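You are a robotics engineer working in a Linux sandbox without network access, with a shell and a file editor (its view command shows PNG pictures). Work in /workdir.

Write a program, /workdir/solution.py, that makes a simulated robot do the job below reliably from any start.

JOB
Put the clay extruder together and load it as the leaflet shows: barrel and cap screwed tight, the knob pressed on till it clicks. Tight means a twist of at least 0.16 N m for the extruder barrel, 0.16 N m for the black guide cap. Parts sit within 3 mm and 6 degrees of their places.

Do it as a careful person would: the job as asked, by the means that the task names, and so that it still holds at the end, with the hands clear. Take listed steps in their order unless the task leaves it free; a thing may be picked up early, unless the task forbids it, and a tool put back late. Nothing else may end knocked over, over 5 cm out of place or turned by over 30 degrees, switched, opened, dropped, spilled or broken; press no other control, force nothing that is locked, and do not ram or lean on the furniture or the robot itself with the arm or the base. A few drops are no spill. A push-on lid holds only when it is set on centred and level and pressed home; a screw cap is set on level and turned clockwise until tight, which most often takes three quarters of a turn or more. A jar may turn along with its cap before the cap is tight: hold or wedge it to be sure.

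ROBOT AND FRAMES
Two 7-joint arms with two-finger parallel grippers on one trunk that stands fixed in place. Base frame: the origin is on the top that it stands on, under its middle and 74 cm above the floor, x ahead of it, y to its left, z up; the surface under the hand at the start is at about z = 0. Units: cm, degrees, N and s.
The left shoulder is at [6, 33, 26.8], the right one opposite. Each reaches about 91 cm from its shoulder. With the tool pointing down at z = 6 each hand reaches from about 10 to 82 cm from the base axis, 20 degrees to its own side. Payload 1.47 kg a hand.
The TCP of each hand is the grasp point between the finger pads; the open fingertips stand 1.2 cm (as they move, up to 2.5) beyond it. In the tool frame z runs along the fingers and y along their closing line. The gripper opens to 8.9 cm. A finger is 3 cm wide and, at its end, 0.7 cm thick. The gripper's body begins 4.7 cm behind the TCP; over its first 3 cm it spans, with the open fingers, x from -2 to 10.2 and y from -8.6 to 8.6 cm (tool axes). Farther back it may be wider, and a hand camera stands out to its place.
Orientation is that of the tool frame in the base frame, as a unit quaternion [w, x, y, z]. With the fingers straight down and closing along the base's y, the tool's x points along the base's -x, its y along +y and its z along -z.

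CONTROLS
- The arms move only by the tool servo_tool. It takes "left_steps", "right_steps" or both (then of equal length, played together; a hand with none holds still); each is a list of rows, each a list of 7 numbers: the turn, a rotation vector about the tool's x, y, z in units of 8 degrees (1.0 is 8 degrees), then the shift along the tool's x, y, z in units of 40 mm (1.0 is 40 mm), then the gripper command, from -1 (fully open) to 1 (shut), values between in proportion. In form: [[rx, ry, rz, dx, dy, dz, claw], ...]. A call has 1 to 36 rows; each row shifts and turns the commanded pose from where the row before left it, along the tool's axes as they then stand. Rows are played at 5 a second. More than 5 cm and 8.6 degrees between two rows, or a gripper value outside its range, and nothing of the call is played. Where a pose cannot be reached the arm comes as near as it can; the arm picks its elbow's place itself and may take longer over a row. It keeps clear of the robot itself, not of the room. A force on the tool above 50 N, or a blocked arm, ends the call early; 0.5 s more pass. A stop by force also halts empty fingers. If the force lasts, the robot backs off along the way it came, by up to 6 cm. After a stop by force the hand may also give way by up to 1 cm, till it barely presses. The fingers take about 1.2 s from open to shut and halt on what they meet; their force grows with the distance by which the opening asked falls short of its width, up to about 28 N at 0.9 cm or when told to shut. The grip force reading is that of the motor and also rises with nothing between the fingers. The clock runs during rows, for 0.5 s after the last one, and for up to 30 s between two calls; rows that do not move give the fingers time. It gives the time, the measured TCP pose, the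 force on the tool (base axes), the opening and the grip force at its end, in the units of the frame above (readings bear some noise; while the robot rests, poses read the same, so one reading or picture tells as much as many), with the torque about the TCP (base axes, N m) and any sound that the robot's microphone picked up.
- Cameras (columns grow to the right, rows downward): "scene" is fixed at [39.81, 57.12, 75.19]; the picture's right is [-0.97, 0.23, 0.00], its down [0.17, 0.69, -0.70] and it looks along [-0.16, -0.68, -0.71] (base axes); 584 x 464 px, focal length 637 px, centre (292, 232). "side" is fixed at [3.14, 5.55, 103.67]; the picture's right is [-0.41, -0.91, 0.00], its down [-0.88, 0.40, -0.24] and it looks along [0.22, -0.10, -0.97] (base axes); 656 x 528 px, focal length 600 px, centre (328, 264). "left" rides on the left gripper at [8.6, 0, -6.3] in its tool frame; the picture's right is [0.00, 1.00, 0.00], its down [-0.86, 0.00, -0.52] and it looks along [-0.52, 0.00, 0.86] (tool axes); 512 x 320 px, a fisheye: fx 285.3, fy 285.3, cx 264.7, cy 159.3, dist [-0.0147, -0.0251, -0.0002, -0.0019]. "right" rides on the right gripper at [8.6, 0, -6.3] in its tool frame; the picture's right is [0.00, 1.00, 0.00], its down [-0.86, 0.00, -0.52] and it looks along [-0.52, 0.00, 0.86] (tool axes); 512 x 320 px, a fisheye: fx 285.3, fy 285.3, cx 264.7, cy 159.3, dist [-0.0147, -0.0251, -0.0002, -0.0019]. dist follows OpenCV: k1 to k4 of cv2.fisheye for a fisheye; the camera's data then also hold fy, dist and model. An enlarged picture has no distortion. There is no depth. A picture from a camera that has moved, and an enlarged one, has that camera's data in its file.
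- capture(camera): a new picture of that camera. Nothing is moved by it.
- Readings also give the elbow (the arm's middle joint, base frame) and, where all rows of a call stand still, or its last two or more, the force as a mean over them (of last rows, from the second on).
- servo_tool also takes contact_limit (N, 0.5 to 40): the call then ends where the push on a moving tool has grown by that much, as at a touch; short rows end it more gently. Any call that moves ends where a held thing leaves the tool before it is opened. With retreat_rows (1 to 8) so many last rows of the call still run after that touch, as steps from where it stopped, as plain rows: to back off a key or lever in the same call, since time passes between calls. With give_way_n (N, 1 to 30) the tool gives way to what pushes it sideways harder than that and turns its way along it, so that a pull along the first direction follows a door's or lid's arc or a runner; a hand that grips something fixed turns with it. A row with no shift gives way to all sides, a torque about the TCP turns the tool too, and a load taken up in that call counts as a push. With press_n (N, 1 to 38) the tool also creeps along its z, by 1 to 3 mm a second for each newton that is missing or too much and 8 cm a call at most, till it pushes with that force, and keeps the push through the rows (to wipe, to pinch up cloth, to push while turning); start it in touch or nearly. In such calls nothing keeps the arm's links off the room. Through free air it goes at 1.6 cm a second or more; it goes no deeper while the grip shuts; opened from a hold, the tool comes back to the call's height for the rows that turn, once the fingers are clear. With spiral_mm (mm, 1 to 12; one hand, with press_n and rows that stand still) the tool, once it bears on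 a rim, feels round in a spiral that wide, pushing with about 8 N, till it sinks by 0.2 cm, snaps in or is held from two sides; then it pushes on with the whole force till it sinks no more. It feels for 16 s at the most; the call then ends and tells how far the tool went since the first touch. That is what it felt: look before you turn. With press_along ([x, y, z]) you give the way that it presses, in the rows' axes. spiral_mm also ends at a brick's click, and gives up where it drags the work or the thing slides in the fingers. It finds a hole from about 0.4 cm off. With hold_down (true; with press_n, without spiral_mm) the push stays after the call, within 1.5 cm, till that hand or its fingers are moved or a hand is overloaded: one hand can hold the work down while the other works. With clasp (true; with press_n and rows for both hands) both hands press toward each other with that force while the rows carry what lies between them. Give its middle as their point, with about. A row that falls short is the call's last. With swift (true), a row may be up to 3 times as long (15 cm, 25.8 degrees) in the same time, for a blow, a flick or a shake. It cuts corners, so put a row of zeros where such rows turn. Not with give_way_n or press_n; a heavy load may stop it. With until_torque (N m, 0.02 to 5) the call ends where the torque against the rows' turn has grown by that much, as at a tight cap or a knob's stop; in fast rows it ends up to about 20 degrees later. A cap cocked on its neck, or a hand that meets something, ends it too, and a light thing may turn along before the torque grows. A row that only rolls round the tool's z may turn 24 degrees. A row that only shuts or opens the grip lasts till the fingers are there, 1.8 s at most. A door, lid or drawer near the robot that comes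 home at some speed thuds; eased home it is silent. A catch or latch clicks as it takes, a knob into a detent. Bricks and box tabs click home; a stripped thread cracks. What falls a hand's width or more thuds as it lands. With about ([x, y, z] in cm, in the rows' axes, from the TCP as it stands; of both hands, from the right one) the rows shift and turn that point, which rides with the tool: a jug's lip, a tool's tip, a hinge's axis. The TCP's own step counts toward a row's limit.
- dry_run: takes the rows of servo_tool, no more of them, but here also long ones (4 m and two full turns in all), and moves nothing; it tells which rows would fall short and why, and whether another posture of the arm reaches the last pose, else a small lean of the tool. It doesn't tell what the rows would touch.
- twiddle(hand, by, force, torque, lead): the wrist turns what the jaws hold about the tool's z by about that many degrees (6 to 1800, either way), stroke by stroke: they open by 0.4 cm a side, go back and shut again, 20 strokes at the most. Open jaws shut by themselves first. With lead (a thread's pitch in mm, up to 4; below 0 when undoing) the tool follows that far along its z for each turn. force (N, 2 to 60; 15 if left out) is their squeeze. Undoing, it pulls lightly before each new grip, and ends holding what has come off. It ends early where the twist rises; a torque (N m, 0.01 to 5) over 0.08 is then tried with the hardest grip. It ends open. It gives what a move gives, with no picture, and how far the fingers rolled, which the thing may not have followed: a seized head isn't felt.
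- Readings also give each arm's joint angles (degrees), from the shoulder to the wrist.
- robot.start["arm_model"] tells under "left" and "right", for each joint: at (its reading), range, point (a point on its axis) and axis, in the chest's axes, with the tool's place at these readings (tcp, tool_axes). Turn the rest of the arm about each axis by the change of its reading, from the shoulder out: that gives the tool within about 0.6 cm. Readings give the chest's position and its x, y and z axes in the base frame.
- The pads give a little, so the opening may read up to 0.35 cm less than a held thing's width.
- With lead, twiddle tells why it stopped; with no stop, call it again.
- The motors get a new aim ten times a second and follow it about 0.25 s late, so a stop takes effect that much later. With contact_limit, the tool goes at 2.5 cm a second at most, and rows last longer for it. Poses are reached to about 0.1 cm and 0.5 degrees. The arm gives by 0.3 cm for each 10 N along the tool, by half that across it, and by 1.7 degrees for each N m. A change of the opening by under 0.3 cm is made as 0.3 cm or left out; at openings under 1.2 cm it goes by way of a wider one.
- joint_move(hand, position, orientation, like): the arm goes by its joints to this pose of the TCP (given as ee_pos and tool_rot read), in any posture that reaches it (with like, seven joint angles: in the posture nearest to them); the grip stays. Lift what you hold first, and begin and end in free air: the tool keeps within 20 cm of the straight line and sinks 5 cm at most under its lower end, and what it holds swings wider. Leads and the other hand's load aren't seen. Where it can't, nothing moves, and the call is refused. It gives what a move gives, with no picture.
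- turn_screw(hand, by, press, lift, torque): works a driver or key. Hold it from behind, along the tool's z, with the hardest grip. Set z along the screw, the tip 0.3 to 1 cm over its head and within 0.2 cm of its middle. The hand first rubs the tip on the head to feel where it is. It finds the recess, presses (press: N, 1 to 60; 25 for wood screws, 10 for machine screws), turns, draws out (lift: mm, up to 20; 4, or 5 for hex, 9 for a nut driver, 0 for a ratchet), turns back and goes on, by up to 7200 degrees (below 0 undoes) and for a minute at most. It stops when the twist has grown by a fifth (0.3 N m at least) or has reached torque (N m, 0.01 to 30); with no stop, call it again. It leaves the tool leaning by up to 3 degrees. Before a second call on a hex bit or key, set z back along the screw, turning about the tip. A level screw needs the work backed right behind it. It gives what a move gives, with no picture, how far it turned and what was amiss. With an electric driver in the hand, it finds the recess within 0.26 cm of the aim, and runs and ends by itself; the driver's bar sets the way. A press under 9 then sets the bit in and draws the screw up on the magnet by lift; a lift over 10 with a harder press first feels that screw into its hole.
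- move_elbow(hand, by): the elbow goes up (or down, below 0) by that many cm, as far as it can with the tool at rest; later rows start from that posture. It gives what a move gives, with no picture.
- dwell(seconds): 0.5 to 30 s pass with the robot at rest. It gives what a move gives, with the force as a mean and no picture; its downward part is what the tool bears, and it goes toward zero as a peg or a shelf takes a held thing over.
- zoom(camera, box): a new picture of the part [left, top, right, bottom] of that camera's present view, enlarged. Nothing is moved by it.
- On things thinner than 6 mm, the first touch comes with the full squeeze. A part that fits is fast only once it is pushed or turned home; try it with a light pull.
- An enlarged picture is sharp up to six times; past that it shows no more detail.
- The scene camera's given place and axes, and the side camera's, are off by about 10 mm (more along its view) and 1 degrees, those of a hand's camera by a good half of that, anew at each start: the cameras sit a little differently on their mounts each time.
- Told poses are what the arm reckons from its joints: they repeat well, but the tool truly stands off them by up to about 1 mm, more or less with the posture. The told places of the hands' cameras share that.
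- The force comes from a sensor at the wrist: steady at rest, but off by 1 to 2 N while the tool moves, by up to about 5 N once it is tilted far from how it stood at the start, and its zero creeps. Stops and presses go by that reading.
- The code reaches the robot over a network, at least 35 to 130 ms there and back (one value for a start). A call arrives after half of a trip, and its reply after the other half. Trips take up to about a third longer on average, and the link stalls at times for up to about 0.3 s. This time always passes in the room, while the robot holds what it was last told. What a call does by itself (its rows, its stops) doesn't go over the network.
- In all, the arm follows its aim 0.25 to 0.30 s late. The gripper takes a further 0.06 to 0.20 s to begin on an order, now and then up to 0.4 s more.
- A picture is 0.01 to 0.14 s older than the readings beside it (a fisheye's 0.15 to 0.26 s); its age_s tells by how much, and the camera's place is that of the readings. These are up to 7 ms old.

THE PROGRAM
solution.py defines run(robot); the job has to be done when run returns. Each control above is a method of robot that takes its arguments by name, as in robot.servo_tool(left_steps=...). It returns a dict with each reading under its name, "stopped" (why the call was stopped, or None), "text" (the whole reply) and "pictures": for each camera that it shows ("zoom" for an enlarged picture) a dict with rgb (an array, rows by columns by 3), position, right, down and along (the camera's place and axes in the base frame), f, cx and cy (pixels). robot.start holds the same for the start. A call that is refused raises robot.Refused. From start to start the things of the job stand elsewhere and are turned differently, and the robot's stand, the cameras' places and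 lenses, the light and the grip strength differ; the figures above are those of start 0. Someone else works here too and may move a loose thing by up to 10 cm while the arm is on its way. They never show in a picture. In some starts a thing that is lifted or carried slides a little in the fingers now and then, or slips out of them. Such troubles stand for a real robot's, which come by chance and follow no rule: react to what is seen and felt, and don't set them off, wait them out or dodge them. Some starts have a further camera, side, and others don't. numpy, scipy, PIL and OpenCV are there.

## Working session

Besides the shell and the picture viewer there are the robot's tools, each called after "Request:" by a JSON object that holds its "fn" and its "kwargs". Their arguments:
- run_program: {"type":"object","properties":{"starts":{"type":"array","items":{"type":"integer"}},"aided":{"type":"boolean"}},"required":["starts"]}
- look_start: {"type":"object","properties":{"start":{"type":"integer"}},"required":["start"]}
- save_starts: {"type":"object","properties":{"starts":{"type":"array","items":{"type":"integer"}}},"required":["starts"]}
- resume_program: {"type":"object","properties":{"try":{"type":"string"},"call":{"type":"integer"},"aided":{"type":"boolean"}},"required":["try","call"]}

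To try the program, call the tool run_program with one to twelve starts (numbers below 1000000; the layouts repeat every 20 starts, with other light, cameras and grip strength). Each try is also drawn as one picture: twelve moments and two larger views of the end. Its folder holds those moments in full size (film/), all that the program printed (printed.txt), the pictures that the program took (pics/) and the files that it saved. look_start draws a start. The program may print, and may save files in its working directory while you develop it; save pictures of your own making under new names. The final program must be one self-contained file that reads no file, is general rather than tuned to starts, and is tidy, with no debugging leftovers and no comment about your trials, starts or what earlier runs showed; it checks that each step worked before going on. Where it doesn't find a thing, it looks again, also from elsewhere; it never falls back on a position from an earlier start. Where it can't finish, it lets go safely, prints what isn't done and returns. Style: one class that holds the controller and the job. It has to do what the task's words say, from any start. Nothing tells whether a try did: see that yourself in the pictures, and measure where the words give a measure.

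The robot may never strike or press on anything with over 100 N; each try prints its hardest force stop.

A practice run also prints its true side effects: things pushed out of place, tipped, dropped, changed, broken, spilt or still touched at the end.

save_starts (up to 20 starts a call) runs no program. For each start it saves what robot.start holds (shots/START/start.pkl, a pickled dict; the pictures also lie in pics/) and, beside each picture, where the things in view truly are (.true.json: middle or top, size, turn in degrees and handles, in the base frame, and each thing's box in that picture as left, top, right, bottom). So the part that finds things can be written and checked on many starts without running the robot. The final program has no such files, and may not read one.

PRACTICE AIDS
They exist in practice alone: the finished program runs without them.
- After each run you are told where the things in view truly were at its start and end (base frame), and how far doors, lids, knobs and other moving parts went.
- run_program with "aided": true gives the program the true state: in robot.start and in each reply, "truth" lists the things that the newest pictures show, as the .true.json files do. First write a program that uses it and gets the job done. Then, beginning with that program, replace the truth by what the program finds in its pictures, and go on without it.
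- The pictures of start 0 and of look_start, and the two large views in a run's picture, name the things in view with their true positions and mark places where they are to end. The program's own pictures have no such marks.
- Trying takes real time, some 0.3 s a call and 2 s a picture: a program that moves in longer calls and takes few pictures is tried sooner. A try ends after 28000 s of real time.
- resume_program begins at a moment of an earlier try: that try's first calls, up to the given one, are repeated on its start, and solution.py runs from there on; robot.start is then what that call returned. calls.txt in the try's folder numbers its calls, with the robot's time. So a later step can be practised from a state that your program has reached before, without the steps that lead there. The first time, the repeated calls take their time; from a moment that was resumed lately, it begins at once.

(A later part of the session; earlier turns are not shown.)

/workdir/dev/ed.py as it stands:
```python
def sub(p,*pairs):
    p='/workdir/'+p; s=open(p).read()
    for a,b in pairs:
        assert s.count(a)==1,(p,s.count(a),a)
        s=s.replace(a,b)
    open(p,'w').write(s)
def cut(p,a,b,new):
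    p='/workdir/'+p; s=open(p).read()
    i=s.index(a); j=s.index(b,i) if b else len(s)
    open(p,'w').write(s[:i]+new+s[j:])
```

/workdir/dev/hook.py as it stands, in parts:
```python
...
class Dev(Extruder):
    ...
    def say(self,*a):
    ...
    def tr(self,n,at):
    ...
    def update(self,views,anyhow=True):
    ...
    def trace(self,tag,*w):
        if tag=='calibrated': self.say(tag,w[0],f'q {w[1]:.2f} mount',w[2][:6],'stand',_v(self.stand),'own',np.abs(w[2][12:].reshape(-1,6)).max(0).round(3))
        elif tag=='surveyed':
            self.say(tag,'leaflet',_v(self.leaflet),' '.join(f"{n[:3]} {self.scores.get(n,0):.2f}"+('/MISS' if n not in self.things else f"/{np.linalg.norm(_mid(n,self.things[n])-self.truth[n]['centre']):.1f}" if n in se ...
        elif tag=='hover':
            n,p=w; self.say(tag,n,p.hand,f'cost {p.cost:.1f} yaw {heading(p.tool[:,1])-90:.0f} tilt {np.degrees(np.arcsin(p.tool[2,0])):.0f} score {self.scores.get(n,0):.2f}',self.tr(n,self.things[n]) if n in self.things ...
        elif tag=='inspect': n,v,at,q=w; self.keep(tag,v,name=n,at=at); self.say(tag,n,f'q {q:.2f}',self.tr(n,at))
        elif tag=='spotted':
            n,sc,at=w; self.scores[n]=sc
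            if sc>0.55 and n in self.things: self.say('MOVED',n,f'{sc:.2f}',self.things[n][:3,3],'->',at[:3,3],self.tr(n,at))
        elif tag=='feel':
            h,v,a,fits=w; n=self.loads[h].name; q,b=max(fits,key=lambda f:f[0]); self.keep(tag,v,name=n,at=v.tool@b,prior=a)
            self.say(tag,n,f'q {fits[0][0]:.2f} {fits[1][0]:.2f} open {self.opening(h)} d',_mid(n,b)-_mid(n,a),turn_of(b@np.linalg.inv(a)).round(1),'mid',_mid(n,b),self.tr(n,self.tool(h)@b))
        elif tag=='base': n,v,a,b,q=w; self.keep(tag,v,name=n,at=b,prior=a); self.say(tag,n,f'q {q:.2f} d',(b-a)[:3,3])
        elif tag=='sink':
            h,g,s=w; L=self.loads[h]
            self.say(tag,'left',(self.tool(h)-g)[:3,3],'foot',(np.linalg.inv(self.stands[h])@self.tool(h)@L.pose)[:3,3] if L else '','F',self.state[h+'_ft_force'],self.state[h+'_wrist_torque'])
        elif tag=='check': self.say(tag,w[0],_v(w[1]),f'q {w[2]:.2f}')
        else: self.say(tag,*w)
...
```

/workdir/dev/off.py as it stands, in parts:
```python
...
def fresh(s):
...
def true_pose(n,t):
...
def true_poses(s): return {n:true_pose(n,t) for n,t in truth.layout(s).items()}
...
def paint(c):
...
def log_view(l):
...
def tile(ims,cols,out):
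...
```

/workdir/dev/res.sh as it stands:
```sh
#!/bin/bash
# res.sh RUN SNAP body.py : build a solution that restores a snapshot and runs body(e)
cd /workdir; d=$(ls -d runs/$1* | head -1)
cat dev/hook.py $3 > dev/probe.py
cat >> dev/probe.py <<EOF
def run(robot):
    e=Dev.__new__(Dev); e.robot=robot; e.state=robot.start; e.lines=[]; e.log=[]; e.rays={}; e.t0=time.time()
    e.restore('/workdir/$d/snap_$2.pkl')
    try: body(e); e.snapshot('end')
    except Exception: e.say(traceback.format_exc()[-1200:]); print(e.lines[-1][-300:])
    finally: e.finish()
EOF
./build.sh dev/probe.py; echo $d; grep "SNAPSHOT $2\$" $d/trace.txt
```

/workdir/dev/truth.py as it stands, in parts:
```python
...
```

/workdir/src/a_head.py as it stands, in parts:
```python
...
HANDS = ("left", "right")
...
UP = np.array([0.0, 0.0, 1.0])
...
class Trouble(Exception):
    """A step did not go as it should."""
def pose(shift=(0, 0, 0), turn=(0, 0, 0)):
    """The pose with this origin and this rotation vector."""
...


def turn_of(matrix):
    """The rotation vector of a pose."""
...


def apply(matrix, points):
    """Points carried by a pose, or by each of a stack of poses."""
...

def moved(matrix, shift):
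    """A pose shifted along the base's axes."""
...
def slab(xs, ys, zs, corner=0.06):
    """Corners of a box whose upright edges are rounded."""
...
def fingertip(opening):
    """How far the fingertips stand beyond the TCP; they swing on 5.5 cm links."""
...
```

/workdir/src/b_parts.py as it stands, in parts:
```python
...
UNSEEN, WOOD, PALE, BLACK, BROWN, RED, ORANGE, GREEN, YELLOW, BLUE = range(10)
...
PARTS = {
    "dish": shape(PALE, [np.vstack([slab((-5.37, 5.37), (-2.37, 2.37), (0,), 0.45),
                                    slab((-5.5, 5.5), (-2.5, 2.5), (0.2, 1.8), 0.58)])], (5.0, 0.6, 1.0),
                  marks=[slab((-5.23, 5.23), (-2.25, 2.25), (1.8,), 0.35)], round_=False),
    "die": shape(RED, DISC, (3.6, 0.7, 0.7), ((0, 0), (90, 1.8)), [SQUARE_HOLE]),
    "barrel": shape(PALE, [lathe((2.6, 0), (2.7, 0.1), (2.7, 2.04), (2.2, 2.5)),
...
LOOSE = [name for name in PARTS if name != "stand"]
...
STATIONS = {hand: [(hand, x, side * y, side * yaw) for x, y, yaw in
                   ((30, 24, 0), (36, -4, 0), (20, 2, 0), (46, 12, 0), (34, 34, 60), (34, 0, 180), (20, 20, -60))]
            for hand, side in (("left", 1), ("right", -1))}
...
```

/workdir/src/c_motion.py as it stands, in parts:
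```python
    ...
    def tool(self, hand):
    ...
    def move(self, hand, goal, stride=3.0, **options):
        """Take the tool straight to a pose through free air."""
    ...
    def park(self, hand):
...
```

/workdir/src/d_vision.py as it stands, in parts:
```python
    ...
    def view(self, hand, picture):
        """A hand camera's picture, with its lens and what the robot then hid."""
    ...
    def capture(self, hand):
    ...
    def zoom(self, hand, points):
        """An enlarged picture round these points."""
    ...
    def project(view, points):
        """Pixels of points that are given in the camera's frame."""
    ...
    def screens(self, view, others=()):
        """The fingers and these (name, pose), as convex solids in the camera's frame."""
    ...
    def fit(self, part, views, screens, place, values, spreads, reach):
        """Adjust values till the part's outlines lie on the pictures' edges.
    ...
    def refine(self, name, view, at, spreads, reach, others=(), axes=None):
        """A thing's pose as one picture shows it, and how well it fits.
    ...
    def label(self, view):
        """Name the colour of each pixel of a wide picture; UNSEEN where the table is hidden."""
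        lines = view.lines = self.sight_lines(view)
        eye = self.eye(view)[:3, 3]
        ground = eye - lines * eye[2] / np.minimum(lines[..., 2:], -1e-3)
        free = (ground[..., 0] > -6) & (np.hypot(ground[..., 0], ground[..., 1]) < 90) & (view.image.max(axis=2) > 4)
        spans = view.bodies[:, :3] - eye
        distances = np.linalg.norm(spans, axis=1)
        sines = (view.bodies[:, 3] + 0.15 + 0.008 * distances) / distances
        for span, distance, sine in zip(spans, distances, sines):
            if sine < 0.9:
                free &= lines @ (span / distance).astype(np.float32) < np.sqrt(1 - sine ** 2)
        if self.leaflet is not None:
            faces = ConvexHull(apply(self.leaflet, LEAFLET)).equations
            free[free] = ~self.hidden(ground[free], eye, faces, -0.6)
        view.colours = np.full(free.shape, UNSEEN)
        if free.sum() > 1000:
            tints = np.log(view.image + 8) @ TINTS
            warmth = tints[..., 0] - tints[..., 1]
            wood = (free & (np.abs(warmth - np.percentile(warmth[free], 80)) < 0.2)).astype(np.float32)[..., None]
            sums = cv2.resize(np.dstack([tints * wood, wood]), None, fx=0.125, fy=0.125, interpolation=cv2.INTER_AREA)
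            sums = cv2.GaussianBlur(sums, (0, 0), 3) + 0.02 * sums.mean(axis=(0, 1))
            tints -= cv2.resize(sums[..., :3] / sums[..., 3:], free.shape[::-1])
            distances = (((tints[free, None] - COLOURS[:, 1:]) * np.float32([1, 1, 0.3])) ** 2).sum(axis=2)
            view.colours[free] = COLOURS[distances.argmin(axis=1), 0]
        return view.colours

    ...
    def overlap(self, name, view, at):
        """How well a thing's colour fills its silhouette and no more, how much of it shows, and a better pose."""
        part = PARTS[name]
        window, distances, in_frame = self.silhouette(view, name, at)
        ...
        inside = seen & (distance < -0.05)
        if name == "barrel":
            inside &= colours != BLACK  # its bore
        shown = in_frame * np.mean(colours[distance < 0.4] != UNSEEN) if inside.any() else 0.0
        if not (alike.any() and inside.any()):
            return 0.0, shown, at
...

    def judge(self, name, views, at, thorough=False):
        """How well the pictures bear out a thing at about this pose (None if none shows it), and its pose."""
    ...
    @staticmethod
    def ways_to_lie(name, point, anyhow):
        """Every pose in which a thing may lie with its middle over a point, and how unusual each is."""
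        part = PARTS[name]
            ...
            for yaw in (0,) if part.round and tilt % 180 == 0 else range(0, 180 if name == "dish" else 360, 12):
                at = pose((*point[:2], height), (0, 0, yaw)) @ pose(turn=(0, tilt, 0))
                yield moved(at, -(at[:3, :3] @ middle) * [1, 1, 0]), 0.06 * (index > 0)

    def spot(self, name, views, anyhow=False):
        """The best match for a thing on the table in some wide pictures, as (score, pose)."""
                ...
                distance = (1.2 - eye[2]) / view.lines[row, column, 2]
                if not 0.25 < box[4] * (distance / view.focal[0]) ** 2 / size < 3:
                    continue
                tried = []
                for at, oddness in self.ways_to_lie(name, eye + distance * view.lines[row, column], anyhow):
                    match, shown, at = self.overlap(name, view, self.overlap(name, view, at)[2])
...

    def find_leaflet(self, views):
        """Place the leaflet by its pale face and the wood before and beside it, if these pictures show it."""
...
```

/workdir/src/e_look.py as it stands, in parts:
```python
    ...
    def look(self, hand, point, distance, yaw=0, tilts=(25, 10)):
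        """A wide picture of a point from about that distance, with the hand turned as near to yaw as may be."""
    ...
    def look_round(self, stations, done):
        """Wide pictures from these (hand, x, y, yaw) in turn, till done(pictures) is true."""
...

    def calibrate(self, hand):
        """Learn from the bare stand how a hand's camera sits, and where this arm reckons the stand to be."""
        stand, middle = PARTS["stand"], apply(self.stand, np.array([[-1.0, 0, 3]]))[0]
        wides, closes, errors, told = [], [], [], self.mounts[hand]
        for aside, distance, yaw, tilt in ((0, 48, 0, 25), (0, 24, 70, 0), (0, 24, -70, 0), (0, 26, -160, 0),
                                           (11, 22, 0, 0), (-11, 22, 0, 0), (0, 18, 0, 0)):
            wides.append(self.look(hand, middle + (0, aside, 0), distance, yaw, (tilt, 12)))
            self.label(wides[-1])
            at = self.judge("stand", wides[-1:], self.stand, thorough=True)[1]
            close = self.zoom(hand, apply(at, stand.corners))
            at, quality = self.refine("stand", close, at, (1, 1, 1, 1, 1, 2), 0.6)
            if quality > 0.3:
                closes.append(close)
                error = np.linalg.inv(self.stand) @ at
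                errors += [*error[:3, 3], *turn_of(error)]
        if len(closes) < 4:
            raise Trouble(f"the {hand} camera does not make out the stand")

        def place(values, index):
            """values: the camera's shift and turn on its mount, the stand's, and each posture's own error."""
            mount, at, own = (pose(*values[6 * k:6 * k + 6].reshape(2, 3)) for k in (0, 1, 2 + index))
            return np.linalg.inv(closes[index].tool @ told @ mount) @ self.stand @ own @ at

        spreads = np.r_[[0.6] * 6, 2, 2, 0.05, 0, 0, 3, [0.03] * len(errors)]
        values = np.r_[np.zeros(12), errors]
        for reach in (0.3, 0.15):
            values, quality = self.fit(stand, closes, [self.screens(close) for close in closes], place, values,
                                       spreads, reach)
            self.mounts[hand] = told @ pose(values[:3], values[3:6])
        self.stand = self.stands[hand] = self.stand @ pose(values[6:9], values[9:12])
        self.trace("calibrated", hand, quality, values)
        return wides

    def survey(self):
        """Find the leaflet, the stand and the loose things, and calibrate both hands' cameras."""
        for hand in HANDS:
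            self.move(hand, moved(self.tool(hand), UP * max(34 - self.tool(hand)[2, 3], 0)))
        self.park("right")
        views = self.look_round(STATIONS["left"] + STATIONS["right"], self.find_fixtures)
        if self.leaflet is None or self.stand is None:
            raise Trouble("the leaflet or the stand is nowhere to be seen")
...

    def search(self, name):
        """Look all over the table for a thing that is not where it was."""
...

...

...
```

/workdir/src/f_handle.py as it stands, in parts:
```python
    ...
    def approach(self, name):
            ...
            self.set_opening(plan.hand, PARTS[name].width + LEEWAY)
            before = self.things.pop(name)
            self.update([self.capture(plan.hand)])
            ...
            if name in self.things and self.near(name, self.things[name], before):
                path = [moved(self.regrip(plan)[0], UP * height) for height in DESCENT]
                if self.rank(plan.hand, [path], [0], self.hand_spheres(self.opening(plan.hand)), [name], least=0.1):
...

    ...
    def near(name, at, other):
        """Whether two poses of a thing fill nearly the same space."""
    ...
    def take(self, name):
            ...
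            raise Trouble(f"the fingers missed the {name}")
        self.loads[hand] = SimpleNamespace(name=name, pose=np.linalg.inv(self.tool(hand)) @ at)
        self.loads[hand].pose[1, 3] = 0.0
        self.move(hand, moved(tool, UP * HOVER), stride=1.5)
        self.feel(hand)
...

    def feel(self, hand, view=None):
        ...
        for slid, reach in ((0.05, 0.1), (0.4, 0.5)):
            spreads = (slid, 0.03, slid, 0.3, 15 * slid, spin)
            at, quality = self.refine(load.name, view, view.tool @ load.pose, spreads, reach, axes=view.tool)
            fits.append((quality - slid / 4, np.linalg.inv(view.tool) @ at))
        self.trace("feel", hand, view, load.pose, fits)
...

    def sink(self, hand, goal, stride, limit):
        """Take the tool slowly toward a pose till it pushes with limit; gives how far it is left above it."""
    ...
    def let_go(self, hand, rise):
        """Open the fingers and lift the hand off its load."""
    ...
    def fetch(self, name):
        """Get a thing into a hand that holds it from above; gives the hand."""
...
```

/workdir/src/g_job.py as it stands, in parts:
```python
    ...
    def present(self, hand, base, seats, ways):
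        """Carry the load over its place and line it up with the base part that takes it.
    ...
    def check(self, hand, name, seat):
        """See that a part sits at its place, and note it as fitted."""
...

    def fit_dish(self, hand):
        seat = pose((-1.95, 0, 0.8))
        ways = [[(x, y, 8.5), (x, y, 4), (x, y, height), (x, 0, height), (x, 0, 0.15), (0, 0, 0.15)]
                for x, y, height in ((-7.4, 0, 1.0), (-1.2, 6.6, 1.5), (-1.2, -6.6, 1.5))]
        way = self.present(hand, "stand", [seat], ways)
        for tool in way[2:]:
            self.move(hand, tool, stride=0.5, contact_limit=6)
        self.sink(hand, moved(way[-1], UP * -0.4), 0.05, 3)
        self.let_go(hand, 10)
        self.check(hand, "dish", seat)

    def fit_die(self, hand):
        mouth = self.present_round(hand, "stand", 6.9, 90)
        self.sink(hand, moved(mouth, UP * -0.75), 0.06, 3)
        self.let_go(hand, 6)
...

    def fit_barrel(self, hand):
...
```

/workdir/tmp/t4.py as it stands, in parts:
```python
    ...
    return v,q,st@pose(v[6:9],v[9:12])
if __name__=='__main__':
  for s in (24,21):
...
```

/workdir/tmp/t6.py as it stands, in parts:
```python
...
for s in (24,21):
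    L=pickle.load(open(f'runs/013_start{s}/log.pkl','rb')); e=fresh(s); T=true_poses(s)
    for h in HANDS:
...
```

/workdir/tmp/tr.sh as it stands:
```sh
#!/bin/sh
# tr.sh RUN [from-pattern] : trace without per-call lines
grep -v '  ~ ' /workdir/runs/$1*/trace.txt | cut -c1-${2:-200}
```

View /workdir/tmp/g.png

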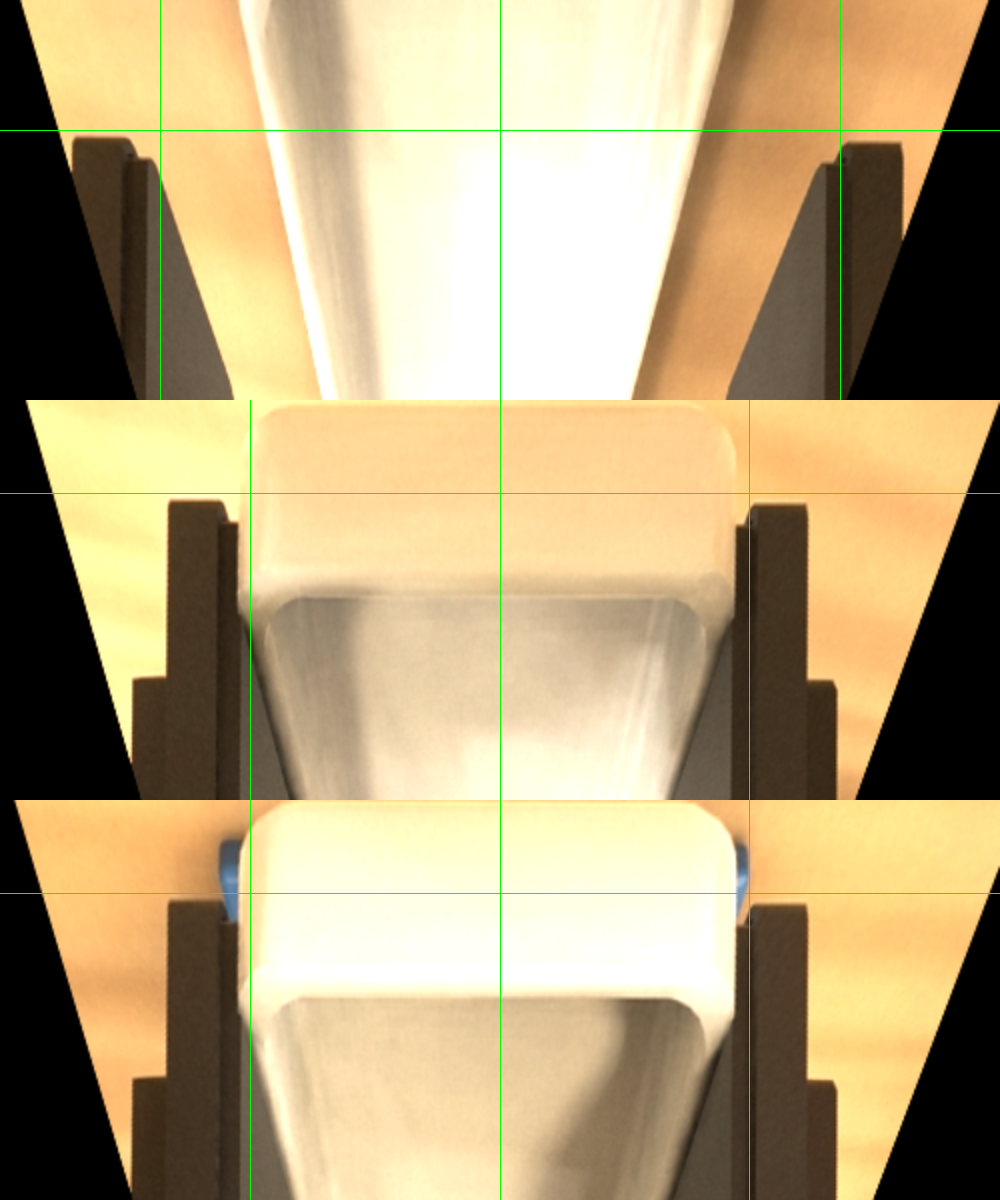

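```bash
cd /workdir && cat > tmp/t10.py <<'E'
import sys; sys.path.insert(0,'dev')
from off import *
ims=[]
def fingers(o):
    tip=fingertip(o)
    return [np.array([(1.5,s*(o/2+y),tip+z) for y,z in ((0.7,-0.1),(0.7,-1.7))]) for s in (1,-1)]
def calib(e,h,closes,st,told,tilt=0.0,own=0.03,far=True):
    stand=PARTS['stand']; e.mounts[h]=told; errors=[]
    for c in closes:
        at=st
        for r in (1.2,0.6): at,q=e.refine('stand',c,at,(1,1,1,1,1,2),r)
        er=np.linalg.inv(st)@at; errors+=[*er[:3,3],*turn_of(er)]
    def place(v,i):
        m,at,o=(pose(*v[6*k:6*k+6].reshape(2,3)) for k in (0,1,2+i))
        t=closes[i].tool.copy(); t[:3,:3]=pose(turn=(v[-2],v[-1],0))[:3,:3]@t[:3,:3]
        return np.linalg.inv(t@told@m)@st@o@at
    sp=np.r_[[0.6]*6,2,2,0.05,0,0,3,[own]*len(errors),tilt,tilt]; v=np.r_[np.zeros(12),errors,0,0]
    for r in (0.3,0.15):
        v,q=e.fit(stand,closes,[e.screens(c) for c in closes],place,v,sp,r); e.mounts[h]=told@pose(v[:3],v[3:6])
    return v,q,st@pose(v[6:9],v[9:12])
def prof(e,v):
    M=np.linalg.inv(e.mounts[v.hand]); tip=fingertip(v.opening); out=[]
    def edge(P,d):
        sp=np.arange(-.45,.45,.01); px=e.project(v,apply(M,P[None]+sp[:,None,None]*np.array(d))).astype(np.float32)
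        g=np.gradient(cv2.remap(v.image,px,None,1).mean((1,2))); g=cv2.GaussianBlur(g[None],(0,0),3)[0]; return sp[g.argmax()]
    for s in (1,-1):
        out.append(edge(np.array([(1.5,s*(v.opening/2+.7),tip-z) for z in np.linspace(.4,1.4,20)]),(0,s,0)))
        out.append(edge(np.array([(1.5,s*(v.opening/2+y),tip-.1) for y in np.linspace(.3,.6,10)]),(0,0,1)))
    return np.array([(out[0]-out[2])/2,(out[0]+out[2])/2,(out[1]+out[3])/2,(out[1]-out[3])/2])
if __name__=='__main__':
  for s in (24,21):
    L=pickle.load(open(f'runs/013_start{s}/log.pkl','rb')); e=fresh(s); T=true_poses(s)
    for h in HANDS:
        C=[log_view(l) for l in L if l['tag']=='cal' and l['view']['hand']==h]; W=[log_view(l) for l in L if l['tag']=='wide' and l['view']['hand']==h]
        told=np.linalg.inv(C[4].tool)@C[4].camera
        for tag,cs,tilt in (('all',C,0),('all+tilt',C,0.5),('near+tilt',C[1:],0.5)):
            v,q,st=calib(e,h,cs,L[-1]['stand'],told,tilt)
            print(s,h,tag,f'q {q:.2f}',v[:6],v[-2:],(st-T['stand'])[:3,3],'own',v[12:-2].reshape(-1,6)[:,:3].std().round(4),'fingers y,w,z,roll',np.median([prof(e,w) for w in W],0))
E
python3 tmp/t10.py
```

```text
24 left all q 0.43 [-0.38  0.15 -1.04  0.4   0.6   0.23] [0. 0.] [-0.01 -0.14 -0.  ] own 0.0062 fingers y,w,z,roll [-0.16  0.11  0.02 -0.04]
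24 left all+tilt q 0.46 [-0.23  0.17 -1.03  0.44  0.29  0.11] [ 0.38 -0.04] [-0.   -0.01 -0.  ] own 0.0063 fingers y,w,z,roll [-0.06  0.1   0.02 -0.02]
24 left near+tilt q 0.47 [-0.13  0.18 -1.    0.45  0.04  0.29] [ 0.25 -0.04] [ 0.   -0.04 -0.01] own 0.007 fingers y,w,z,roll [-0.03  0.08  0.02 -0.04]
24 right all q 0.49 [ 0.04 -0.02 -0.36  0.26  0.2   0.3 ] [0. 0.] [-0.01  0.02 -0.01] own 0.006 fingers y,w,z,roll [-0.01  0.06 -0.14 -0.01]
24 right all+tilt q 0.50 [ 0.02 -0.05 -0.36  0.17  0.26  0.32] [-0.06  0.1 ] [-0.03  0.01 -0.  ] own 0.0048 fingers y,w,z,roll [-0.03  0.07 -0.12 -0.02]
24 right near+tilt q 0.49 [ 0.03 -0.06 -0.36  0.13  0.24  0.3 ] [-0.03  0.06] [-0.02  0.01 -0.  ] own 0.0062 fingers y,w,z,roll [-0.02  0.08 -0.11 -0.01]
21 left all q 0.46 [-0.04  0.7  -0.98  0.19 -0.09  0.06] [0. 0.] [-0.04  0.02 -0.02] own 0.0047 fingers y,w,z,roll [ 0.01  0.07 -0.11  0.01]
21 left all+tilt q 0.47 [-0.08  0.68 -0.97  0.13 -0.01  0.08] [-0.08  0.09] [-0.06 -0.01 -0.01] own 0.0044 fingers y,w,z,roll [-0.02  0.08 -0.09 -0.  ]
21 left near+tilt q 0.46 [-0.06  0.65 -1.    0.07 -0.05  0.11] [-0.07  0.01] [-0.04 -0.   -0.01] own 0.0048 fingers y,w,z,roll [-0.01  0.1  -0.07 -0.01]
21 right all q 0.45 [ 0.29 -0.31  0.9   0.32 -0.01 -0.23] [0. 0.] [0.02 0.04 0.01] own 0.0056 fingers y,w,z,roll [ 0.04  0.09 -0.08 -0.01]
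21 right all+tilt q 0.46 [ 0.22 -0.31  0.9   0.3   0.12 -0.17] [-0.15  0.04] [ 0.01 -0.01  0.01] own 0.0047 fingers y,w,z,roll [-0.01  0.09 -0.08 -0.02]
21 right near+tilt q 0.46 [ 0.19 -0.31  0.89  0.3   0.2  -0.21] [-0.14  0.07] [ 0.   -0.01  0.01] own 0.004 fingers y,w,z,roll [-0.02  0.1  -0.08 -0.01]
```

```bash
cd /workdir && python3 - <<'E'
import sys; sys.path.insert(0,'dev')
from ed import *
sub('src/b_parts.py',("marks=[slab((-5.23, 5.23), (-2.25, 2.25), (1.8,), 0.35)]","marks=[slab((-5.24, -5.22), (-1.9, 1.9), (1.8,), 0.01)]"))
cut('src/e_look.py','    def calibrate','    def search','''    def calibrate(self, hand):
        """Learn from the bare stand how a hand's camera sits, and where this arm reckons the stand to be."""
        stand, middle = PARTS["stand"], apply(self.stand, np.array([[-1.0, 0, 3]]))[0]
        wides, closes, errors, told = [], [], [], self.mounts[hand]
        for aside, distance, yaw in ((0, 28, 0), (0, 24, 70), (0, 24, -70), (0, 26, -160),
                                     (11, 22, 0), (-11, 22, 0), (0, 18, 0)):
            wides.append(self.look(hand, middle + (0, aside, 0), distance, yaw, (0, 12)))
            self.label(wides[-1])
            at = self.judge("stand", wides[-1:], self.stand, thorough=True)[1]
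            close = self.zoom(hand, apply(at, stand.corners))
            at, quality = self.refine("stand", close, at, (1, 1, 1, 1, 1, 2), 0.6)
            if quality > 0.3:
                closes.append(close)
                error = np.linalg.inv(self.stand) @ at
                errors += [*error[:3, 3], *turn_of(error)]
        if len(closes) < 4:
            raise Trouble(f"the {hand} camera does not make out the stand")

        def place(values, index):
            """values: how far off are the camera, the stand, the tool in all postures, and each single posture."""
            mount, at, lean, own = (pose(*values[6 * k:6 * k + 6].reshape(2, 3)) for k in (0, 1, 2, 3 + index))
            tool = closes[index].tool.copy()
            tool[:3, :3] = lean[:3, :3] @ tool[:3, :3]
            return np.linalg.inv(tool @ told @ mount) @ self.stand @ own @ at

        spreads = np.r_[[0.6] * 6, 2, 2, 0.05, 0, 0, 3, 0, 0, 0, 0.4, 0.4, 0, [0.03] * len(errors)]
        values = np.r_[np.zeros(18), errors]
        for reach in (0.3, 0.15):
            values, quality = self.fit(stand, closes, [self.screens(close) for close in closes], place, values,
                                       spreads, reach)
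            self.mounts[hand] = told @ pose(values[:3], values[3:6])
        self.stand = self.stands[hand] = self.stand @ pose(values[6:9], values[9:12])
        self.trace("calibrated", hand, quality, values)
        return wides

    def survey(self):
        """Find the leaflet, the stand and the loose things, and calibrate both hands' cameras."""
        for hand in HANDS:
            self.move(hand, moved(self.tool(hand), UP * max(34 - self.tool(hand)[2, 3], 0)))
        self.park("right")
        views = self.look_round(STATIONS["left"] + STATIONS["right"], self.find_fixtures)
        if self.leaflet is None or self.stand is None:
            raise Trouble("the leaflet or the stand is nowhere to be seen")
        self.update(views, anyhow=False)
        views += self.calibrate("left")
        views += self.look_round(STATIONS["right"][:2], lambda views: False)
        views += self.calibrate("right")
        self.find_leaflet(views)
        self.things = {}
        self.update(views, anyhow=False)

''')
sub('dev/hook.py',("'own',np.abs(w[2][12:].reshape(-1,6)).max(0).round(3)","'lean',w[2][15:17]"))
sub('src/f_handle.py',('''        self.loads[hand] = SimpleNamespace(name=name, pose=np.linalg.inv(self.tool(hand)) @ at)
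        self.loads[hand].pose[1, 3] = 0.0
''','''        miss = (np.linalg.inv(tool) @ self.tool(hand))[:3, 3] * [1, 0, 1]  # the fingers centre what they grip
        self.loads[hand] = SimpleNamespace(name=name, pose=moved(np.linalg.inv(tool) @ at, -miss))
'''),("(slid, 0.03, slid, 0.3","(slid, 0.05, slid, 0.3"),("quality - slid / 4","quality - slid / 3"))
cut('src/g_job.py','    def fit_dish','    def fit_die','''    def fit_dish(self, hand):
        seat = pose((-1.92, 0, 0.8))
        ways = [[(x, y, 8.5), (x, y, 4), (x, y, height), (x, 0, height), (x, 0, 0.7), (-0.8, 0, 0.7), (0, 0, 0.1)]
                for x, y, height in ((-7.4, 0, 0.8), (-1.2, 6.6, 1.0), (-1.2, -6.6, 1.0))]
        way = self.present(hand, "stand", [seat], ways)
        for tool in way[2:-1]:
            self.move(hand, tool, stride=0.5, contact_limit=6)
        self.sink(hand, moved(way[-2], UP * -1.3), 0.08, 2.5)
        self.move(hand, moved(self.aims[hand], UP * 0.1))
        self.sink(hand, moved(self.aims[hand], self.stand[:3, 0] * 1.4), 0.08, 3)
        self.let_go(hand, 10)
        self.check(hand, "dish", seat)

''')
E
./build.sh dev/hook.py
```

```text
(no output)
```

Request:
{"fn": "run_program", "kwargs": {"starts": [24], "aided": true}}

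```text
start 24: the program ran to its end; ended at 476 s after 297 calls; force stops 0; side effects: none; picture: runs/017_start24/film.png
truly, at the start (base frame, cm): catch dish middle [48.3, 29.0, 0.9], turned 101.0 degrees; red die middle [16.1, 10.4, 0.7], turned -37.0 degrees; brown clay plug middle [44.2, 2.0, 1.2], turned -145.0 degrees; white clay plug middle [43.4, -24.3, 1.2], turned -82.0 degrees; plunger middle [43.3, -5.4, 3.4], turned 16.0 degrees; extruder barrel middle [34.8, 16.4, 2.5], turned -118.0 degrees; black guide cap middle [22.9, -23.6, 0.8], turned 52.0 degrees; orange palm knob middle [44.4, -17.8, 1.1], turned 94.0 degrees; clay extruder leaflet middle [58.1, -6.7, 13.3], turned -90.0 degrees; green die middle [26.5, 16.0, 0.7], turned -90.0 degrees; yellow die middle [27.5, 30.0, 0.7], turned -90.0 degrees
truly, at the end (base frame, cm): catch dish middle [30.5, 1.0, 1.7], turned -90.0 degrees; red die middle [32.5, 1.0, 7.0], turned -90.0 degrees; brown clay plug middle [44.2, 2.0, 1.2], turned -145.0 degrees; white clay plug middle [43.4, -24.3, 1.2], turned -82.0 degrees; plunger middle [43.3, -5.4, 3.4], turned 16.0 degrees; extruder barrel middle [37.0, 21.0, 4.0], turned -67.0 degrees; black guide cap middle [22.9, -23.6, 0.8], turned 52.0 degrees; orange palm knob middle [44.4, -17.8, 1.1], turned 94.0 degrees; top bar middle [40.1, 101.5, 0.5], turned -93.0 degrees; yellow die middle [27.5, 30.0, 0.7], turned -90.0 degrees
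'_')+'_held'); return h
                                            ~~~~~~~~~~~~~^^^^^^
  File "solution.py", line 1212, in fetch
    hand = self.take(name)
  File "solution.py", line 1142, in take
    plan = self.approach(name)
  File "solution.py", line 1114, in approach
    raise Trouble(f"the {name} does not stay where it is seen")
<run_path>.Trouble: the barrel does not stay where it is seen
```

```bash
cd /workdir && tmp/tr.sh 017 190; grep -o "miss .*" runs/017*/trace.txt | tr '\n' ' ' | sed 's/miss//g'
```

```text
[38 48s] calibrated left q 0.46 mount [-0.17  0.12 -1.04  0.43  0.15  0.07] stand [32.52  0.94 -0.01] [0.  0.  0.3] lean [ 0.21 -0.01]
[77 97s] calibrated right q 0.47 mount [ 0.06 -0.08 -0.39  0.17  0.17  0.2 ] stand [32.47  1.03 -0.01] [ 0.  0. -0.] lean [0.05 0.04]
[77 97s] surveyed leaflet [49. -7.  0.] [0. 0. 0.] dis 0.81/0.3 die 0.82/0.1 bar 0.78/0.1 bro 0.89/0.1 whi 0.91/0.1 plu 0.84/0.1 cap 0.96/0.2 kno 0.91/0.2 gre 0.89/0.1 yel 0.90/0.1
[77 97s] SNAPSHOT dish
[86 142s] hover dish left cost 3.9 yaw -167 tilt -0 score 0.88 err [ 0.03 -0.03 -0.  ] true z 0.9 tilt 0 yaw 101.0 vs 12
[88 147s] inspect dish q 0.83 err [-0.    0.03  0.01] true z 0.9 tilt 0 yaw 101.0 vs -169
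[93 154s] feel dish q 0.54 0.56 open 4.99 d [-0.14 -0.02  0.  ] [-0.  -1.6  0.1] mid [-3.74 -0.02  2.02] err [-0.1  -0.06 -0.03] true z 12.0 tilt 0 yaw 101.0 vs -169
[93 154s] SNAPSHOT dish_held
[97 160s] feel dish q 0.70 0.65 open 4.99 d [0.03 0.   0.01] [-0.   0.1  0.1] mid [-3.72 -0.02  2.03] err [ 0.07 -0.06 -0.08] true z 10.3 tilt 2 yaw -90.0 vs 0
[97 160s] base stand q 0.33 d [-0.  0. -0.]
[102 172s] sink left [-0.06 -0.    0.73] foot [-2.77 -0.01  0.94] F [0.0, -0.1, 0.4] [-0.06, -0.1, -0.01]
[104 177s] sink left [-0.47  0.01 -0.03] foot [-1.78  0.01  1.01] F [-0.9, -0.3, 0.2] [-0.01, -0.01, -0.03]
[107 180s] inspect dish q 0.46 err [ 0.06 -0.16  0.06] true z 1.7 tilt 0 yaw -90.0 vs 0
[107 180s] check dish [-1.96 -0.09  0.87] [ 0.1 -0.2 -0. ] q 0.46
[107 180s] SNAPSHOT die
[117 197s] hover die right cost 2.3 yaw 0 tilt -0 score 0.76 err [-0.05  0.    0.  ] true z 0.7 tilt 0 yaw -37.0 vs -0
[119 202s] inspect die q 0.86 err [0.02 0.06 0.03] true z 0.7 tilt 0 yaw -37.0 vs 53
[124 209s] feel die q 0.49 0.84 open 3.56 d [ 0.07  0.03 -0.08] [-0.   0.   0.2] mid [0.07 0.03 2.35] err [-0.07  0.03  0.14] true z 11.7 tilt 0 yaw -37.0 vs 53
[124 209s] SNAPSHOT die_held
[127 212s] feel die q 0.79 0.75 open 3.56 d [0. 0. 0.] [ 0.  -0.   0.1] mid [0.07 0.03 2.35] err [-0.03  0.    0.12] true z 12.5 tilt 0 yaw -90.0 vs -0
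[127 212s] base stand q 0.38 d [ 0.01 -0.01  0.  ]
[129 218s] sink left [0.01 0.01 0.29] foot [0.02 0.01 6.44] F [-0.1, -0.6, 0.1] [0.05, -0.01, 0.01]
[132 222s] inspect die q 0.78 err [-0.01  0.    0.08] true z 7.0 tilt 0 yaw -90.0 vs 0
[132 222s] check die [ 0.01 -0.03  6.39] [0.  0.2 0.1] q 0.78
[132 222s] SNAPSHOT barrel
[135 228s] hover barrel right cost 1.6 yaw -118 tilt -0 score 0.75 err [-0.06 -0.01  0.  ] true z 2.5 tilt 95 yaw -118.0 vs 62
[137 232s] inspect barrel q 0.38 err [-0.03 -0.06  0.  ] true z 2.5 tilt 95 yaw -118.0 vs 62
[142 241s] feel barrel q 0.33 0.38 open 4.36 d [-0.03  0.03 -0.12] [ 0.  -0.2  0. ] mid [1.21 0.03 0.94] err [ 0.   -0.05  0.14] true z 13.5 tilt 95 yaw -109.0 vs 59
[145 244s] feel barrel q 0.45 0.36 open 4.36 d [-0.01  0.01  0.01] [0. 0. 0.] mid [1.2  0.04 0.95] err [-0.04 -0.12  0.06] true z 13.5 tilt 95 yaw -108.0 vs 60
[147 252s] sink left [-0.01  0.05  0.4 ] foot [ 6.5  23.47  2.96] F [0.1, -0.2, -0.3] [0.03, 0.01, 0.0]
[152 261s] hover barrel right cost 3.1 yaw -120 tilt 45 score 0.83 err [-0.    0.08  0.  ] true z 2.5 tilt 95 yaw -70.0 vs 59
[154 264s] inspect barrel q 0.51 err [0.02 0.06 0.  ] true z 2.5 tilt 95 yaw -70.0 vs 60
[159 273s] feel barrel q 0.54 0.52 open 4.36 d [ 0.01 -0.01  0.02] [ 0.  -0.2 -0. ] mid [ 0.91 -0.01  1.94] err [0.   0.03 0.02] true z 13.5 tilt 94 yaw -66.0 vs 60
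[164 280s] feel barrel q 0.49 0.40 open 4.36 d [-0.    0.    0.01] [ 0.  -0.1 -0. ] mid [ 0.9  -0.01  1.95] err [-0.01  0.05 -0.1 ] true z 15.2 tilt 0 yaw -66.0 vs 120
[166 288s] sink left [-0.03 -0.02  0.25] foot [ 4.5  19.96 -0.04] F [-0.9, 0.4, -0.2] [-0.03, -0.04, -0.07]
[171 298s] hover barrel right cost 1.2 yaw 0 tilt -0 score 0.00 MISS
[205 343s] hover barrel left cost 1.2 yaw 15 tilt -0 score 0.54 MISS
[211 351s] hover barrel left cost 1.2 yaw 15 tilt -0 score 0.55 MISS
[252 410s] hover barrel left cost 3.3 yaw -0 tilt -0 score 0.34 MISS
[297 476s] hover barrel left cost 4.5 yaw -12 tilt -35 score 0.59 err [10.87 48.84 -1.5 ] true z 4.0 tilt 0 yaw -67.0 vs -85
[297 476s] Traceback (most recent call last):
  File "solution.py", line 1364, in run
    try: e.assemble(); e.snapshot('end')
         ~~~~~~~~~~^^
  File "solution.py", line 1286, in assemble
    self.fit_barrel(self.fetch("barrel"))
                    ~~~~~~~~~~^^^^^^^^^^
  File "solution.py", line 1349, in fetch
    self.snapshot(name.replace(' ','_')); h=super().fetch(name); self.snapshot(name.replace(' ','_')+'_held'); return h
                                            ~~~~~~~~~~~~~^^^^^^
  File "solution.py", line 1212, in fetch
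    hand = self.take(name)
  File "solution.py", line 1142, in take
    plan = self.approach(name)
  File "solution.py", line 1114, in approach
    raise Trouble(f"the {name} does not stay where it is seen")
<run_path>.Trouble: the barrel does not stay where it is seen

[297 476s] real 249s
 [ 0.03 -0.03  0.06]  [-0.06 -0.02 -0.01]  [-0.07  0.01 -0.02]  [-0.03 -0.    0.08]  [ 0.01 -0.01  0.04]  [0.04 0.01 0.13]  [-0.06  0.01  0.09]  [-0.07  0.02  0.06]  [-0.06  0.01  0.05]  [-0.03 -0.04  0.05]  [-0.08  0.01 -0.02]  [-0.01  0.02 -0.03]  [-0.04 -0.02 -0.04]  [ 0.   -0.01  0.03]  [ 0.   -0.02  0.01]  [-0.02 -0.06  0.04]  [-0.01 -0.03 -0.  ]  [-0.02 -0.    0.  ]  [ 0.03 -0.   -0.03]  [ 0.01 -0.05 -0.02]  [-0.01 -0.04 -0.  ]  [-0.    0.01  0.04]  [-0.02  0.01  0.03]  [ 0.01 -0.02 -0.03]  [-0.06 -0.   -0.03]  [-0.04 -0.01  0.03]  [-0.    0.    0.02]  [-0.01 -0.05  0.05]  [0.01 0.05 0.02]  [-0.01 -0.07  0.02] 
```

```bash
cd /workdir && cat > tmp/lab.py <<'E'
import sys; sys.path.insert(0,'dev')
from off import *
d=glob.glob(f'runs/{sys.argv[1]}*')[0]; s=int(d.split('start')[1].split('_')[0]); e=fresh(s); L=[l for l in pickle.load(open(d+'/log.pkl','rb')) if l['tag']=='update']
print(sorted({l['view']['n'] for l in L})); ims=[]
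for n in map(int,sys.argv[2].split(',')):
    l=[l for l in L if l['view']['n']==n][-1]; v=log_view(l); e.mounts=l['mounts']; e.leaflet=l['leaflet']; e.stand=l['stand']
    e.label(v); ims+=[v.rgb[...,::-1],paint(v.colours)]
    if len(sys.argv)>3:
        nm=sys.argv[3]; sc,at=e.spot(nm,[v],True); t=l['truth'].get(nm); print(n,f'{sc:.2f}',None if at is None else (at[:3,3],at[2,2].round(1)),t and (t['centre'],t['tilt']),t and e.overlap(nm,v,true_pose(nm,t))[:2])
tile(ims,2 if len(ims)<8 else 4,'tmp/g.png')
E
python3 tmp/lab.py 017 171,205,297 barrel
```

```text
[7, 10, 13, 17, 21, 25, 29, 33, 37, 46, 49, 52, 56, 60, 64, 68, 72, 76, 86, 117, 135, 152, 171, 175, 178, 181, 184, 187, 191, 195, 202, 205, 208, 211, 214, 217, 220, 223, 226, 230, 233, 238, 242, 252, 257, 261, 264, 267, 270, 274, 277, 283, 286, 289, 297]
171 0.59 (array([25.09,  1.6 ,  2.85]), np.float64(-0.1)) ([37.0, 21.0, 4.0], 0) (np.float64(0.4385058613153189), np.float64(0.9995487364620939))
205 0.54 (array([51.81, 64.87,  2.85]), np.float64(-0.1)) ([37.0, 21.0, 4.0], 0) (np.float64(0.3958465776647595), np.float64(1.0))
297 0.59 (array([48.21, 65.86,  2.85]), np.float64(-0.1)) ([37.0, 21.0, 4.0], 0) (0.0, 0.0)
```

View /workdir/tmp/g.png

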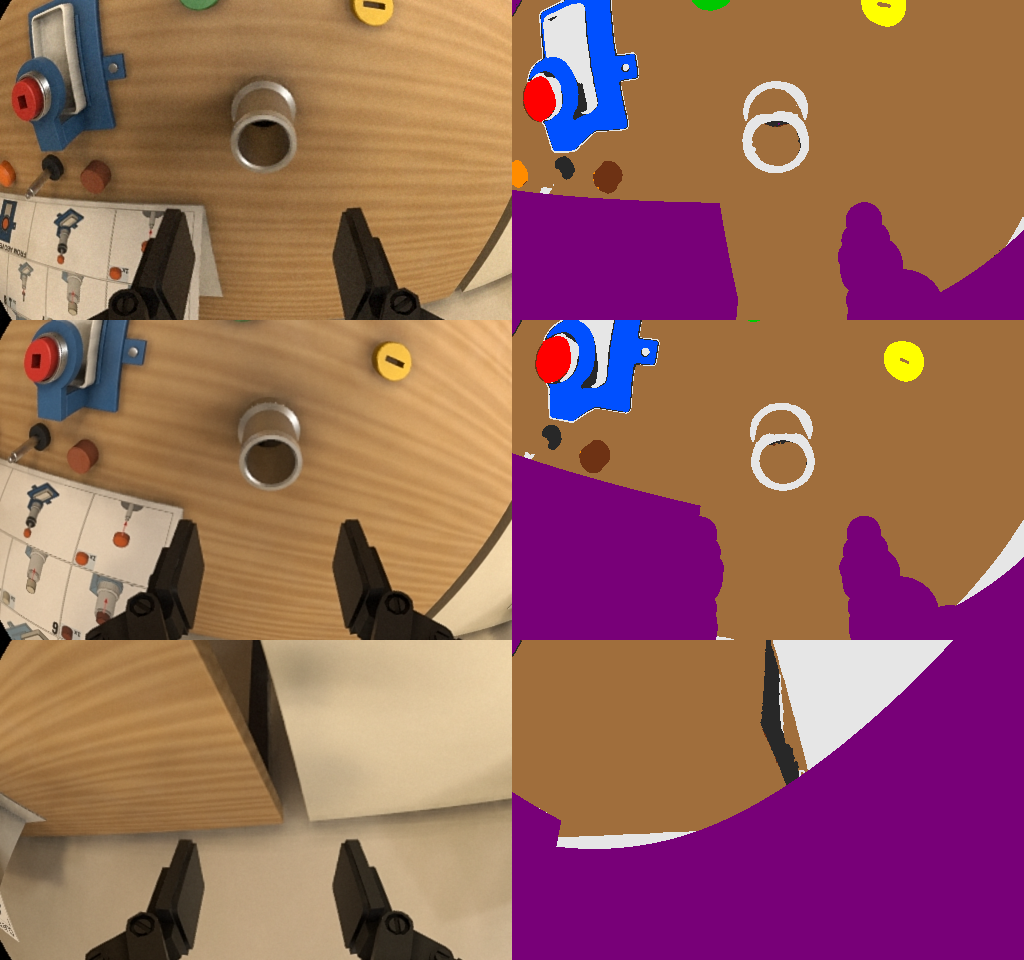

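```bash
cd /workdir && python3 - <<'E'
import sys; sys.path.insert(0,'dev')
from off import *
P=[]
for s in range(20):
    T=true_poses(s); q=np.array([apply(T[n],UP[None]*PARTS[n].height/2)[0] for n in LOOSE if n in T]); r=apply(np.linalg.inv(T['stand']),q)
    print(s,T['stand'][:2,3].round(),'base',q.min(0)[:2].round(),q.max(0)[:2].round(),'stand',r.min(0)[:2].round(),r.max(0)[:2].round(),np.linalg.norm(r,axis=1).max().round(),np.linalg.norm(q,axis=1).max().round())
E
```

```text
0 [32. -4.] base [  6. -43.] [45. 25.] stand [-26. -39.] [12. 29.] 40.0 49.0
1 [32. -9.] base [ 16. -32.] [44. 23.] stand [-17. -23.] [12. 32.] 34.0 52.0
2 [32. -9.] base [ 17. -42.] [44. 32.] stand [-16. -33.] [12. 41.] 42.0 55.0
3 [32.  6.] base [ 13. -19.] [44. 35.] stand [-20. -25.] [12. 29.] 29.0 52.0
4 [32.  1.] base [ 16. -24.] [48. 30.] stand [-16. -25.] [16. 29.] 32.0 56.0
5 [32.  6.] base [ 16. -26.] [41. 42.] stand [-17. -32.] [ 8. 36.] 37.0 55.0
6 [32.  1.] base [ 17. -24.] [43. 32.] stand [-15. -25.] [10. 31.] 32.0 53.0
7 [ 33. -15.] base [  9. -49.] [48. 18.] stand [-26. -29.] [19. 29.] 34.0 63.0
8 [32.  1.] base [ 17. -29.] [46. 30.] stand [-16. -30.] [14. 30.] 32.0 55.0
9 [28. -9.] base [  6. -37.] [37. 32.] stand [-22. -28.] [ 9. 41.] 41.0 45.0
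10 [32. -4.] base [ 12. -29.] [43. 33.] stand [-21. -25.] [11. 37.] 37.0 47.0
11 [32.  6.] base [ 11. -30.] [50. 38.] stand [-21. -36.] [17. 32.] 36.0 56.0
12 [28. -4.] base [ 10. -35.] [41. 29.] stand [-17. -31.] [14. 33.] 35.0 50.0
13 [22.  6.] base [  7. -29.] [31. 41.] stand [-16. -35.] [ 9. 35.] 35.0 49.0
14 [32. -9.] base [ 17. -42.] [44. 31.] stand [-15. -33.] [12. 40.] 40.0 59.0
15 [32. 11.] base [ 15. -11.] [48. 44.] stand [-18. -22.] [15. 33.] 37.0 65.0
16 [32.  6.] base [ 10. -32.] [46. 40.] stand [-22. -38.] [14. 34.] 40.0 62.0
17 [32. -9.] base [ 19. -33.] [46. 32.] stand [-14. -24.] [13. 41.] 42.0 56.0
18 [22.  6.] base [ 10. -24.] [36. 35.] stand [-12. -30.] [14. 29.] 31.0 41.0
19 [32. -4.] base [ 10. -40.] [44. 25.] stand [-23. -36.] [12. 29.] 37.0 49.0
```

```bash
cd /workdir && python3 - <<'E'
import sys; sys.path.insert(0,'dev')
from ed import *
sub('src/d_vision.py',('''        free = (ground[..., 0] > -6) & (np.hypot(ground[..., 0], ground[..., 1]) < 90) & (view.image.max(axis=2) > 4)
''','''        middle, span = (0, 90) if self.stand is None or self.leaflet is None else (self.stand[:3, 3], WORK_RADIUS)
        free = (ground[..., 0] > -6) & (np.linalg.norm(ground - middle, axis=2) < span) & (view.image.max(axis=2) > 4)
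'''),
('''        if name == "barrel":
            inside &= colours != BLACK  # its bore
''','''        if name == "barrel" and (alike & inside).any():  # its walls mirror the wood, and its bore is dark
            hull = cv2.convexHull(np.argwhere(alike & inside)[:, ::-1].astype(np.int32))
            alike |= seen & (cv2.fillConvexPoly(np.zeros(alike.shape, np.uint8), hull, 1) > 0) & (colours <= BLACK)
'''),
('''    def ways_to_lie(name, point, anyhow):
        """Every pose in which a thing may lie with its middle over a point, and how unusual each is."""''','''    def ways_to_lie(name, eye, line, anyhow):
        """Every pose in which a thing may lie with its middle on a line of sight, and how unusual each is."""'''),
('''                at = pose((*point[:2], height), (0, 0, yaw)) @ pose(turn=(0, tilt, 0))
                yield moved(at, -(at[:3, :3] @ middle) * [1, 1, 0]), 0.06 * (index > 0)''','''                at = pose(UP * height, (0, 0, yaw)) @ pose(turn=(0, tilt, 0))
                away = eye - apply(at, middle[None])[0]
                yield moved(at, away - line * away[2] / line[2]), 0.06 * (index > 0)'''),
("self.ways_to_lie(name, eye + distance * view.lines[row, column], anyhow)","self.ways_to_lie(name, eye, view.lines[row, column], anyhow)"),
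("if not 0.25 < box[4]","if not 0.2 < box[4]"))
sub('src/a_head.py',("HOVER = ","WORK_RADIUS = 56.0  # how far from the stand a loose thing is looked for\nHOVER = "))
cut('src/f_handle.py','            before = self.things.pop(name)','                path = [moved','''            before, view = self.things[name], self.capture(plan.hand)
            self.update([view])
            self.label(view)
            match, self.things[name] = self.judge(name, [view], self.things[name], thorough=True)
            self.trace("hover", name, plan, match)
            if (match or 0) < 0.5:
                del self.things[name]
            elif self.near(name, self.things[name], before):
''')
sub('dev/hook.py',("n,p=w; self.say(tag,n,p.hand","n,p,m=w; self.say(tag,n,p.hand"),("score {self.scores.get(n,0):.2f}',self.tr(n,self.things[n]) if","score {m or 0:.2f}',self.tr(n,self.things[n]) if"))
E
python3 tmp/lab.py 017 171,175,178,181,184,205,297 barrel | cut -c1-200 | tail -7
cat > tmp/b.py <<'E'
def body(e):
    e.fit_barrel(e.fetch('barrel'))
E
dev/res.sh 017 barrel tmp/b.py
```

```text
171 0.78 (array([36.86, 21.  ,  0.  ]), np.float64(1.0)) ([37.0, 21.0, 4.0], 0) (np.float64(0.9676791277258567), np.float64(0.9995487364620939))
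175 0.64 (array([37.09, 21.42,  0.  ]), np.float64(1.0)) ([37.0, 21.0, 4.0], 0) (np.float64(0.8573388203017832), np.float64(1.0))
178 0.82 (array([36.96, 20.94,  0.  ]), np.float64(1.0)) ([37.0, 21.0, 4.0], 0) (np.float64(0.9253152279340446), np.float64(1.0))
181 0.59 (array([24.11,  0.6 ,  2.85]), np.float64(-0.1)) ([37.0, 21.0, 4.0], 0) (np.float64(0.9347826086956522), np.float64(0.5291766586730615))
184 0.73 (array([36.52, 19.43,  2.85]), np.float64(-0.1)) ([37.0, 21.0, 4.0], 0) (np.float64(0.8608094768015795), np.float64(1.0))
205 0.74 (array([36.92, 20.8 ,  0.  ]), np.float64(1.0)) ([37.0, 21.0, 4.0], 0) (np.float64(0.9502831969792322), np.float64(1.0))
297 0.30 (array([77.54, 14.53,  2.85]), np.float64(-0.1)) ([37.0, 21.0, 4.0], 0) (0.0, 0.0)
runs/017_start24
[132 222s] SNAPSHOT barrel
```

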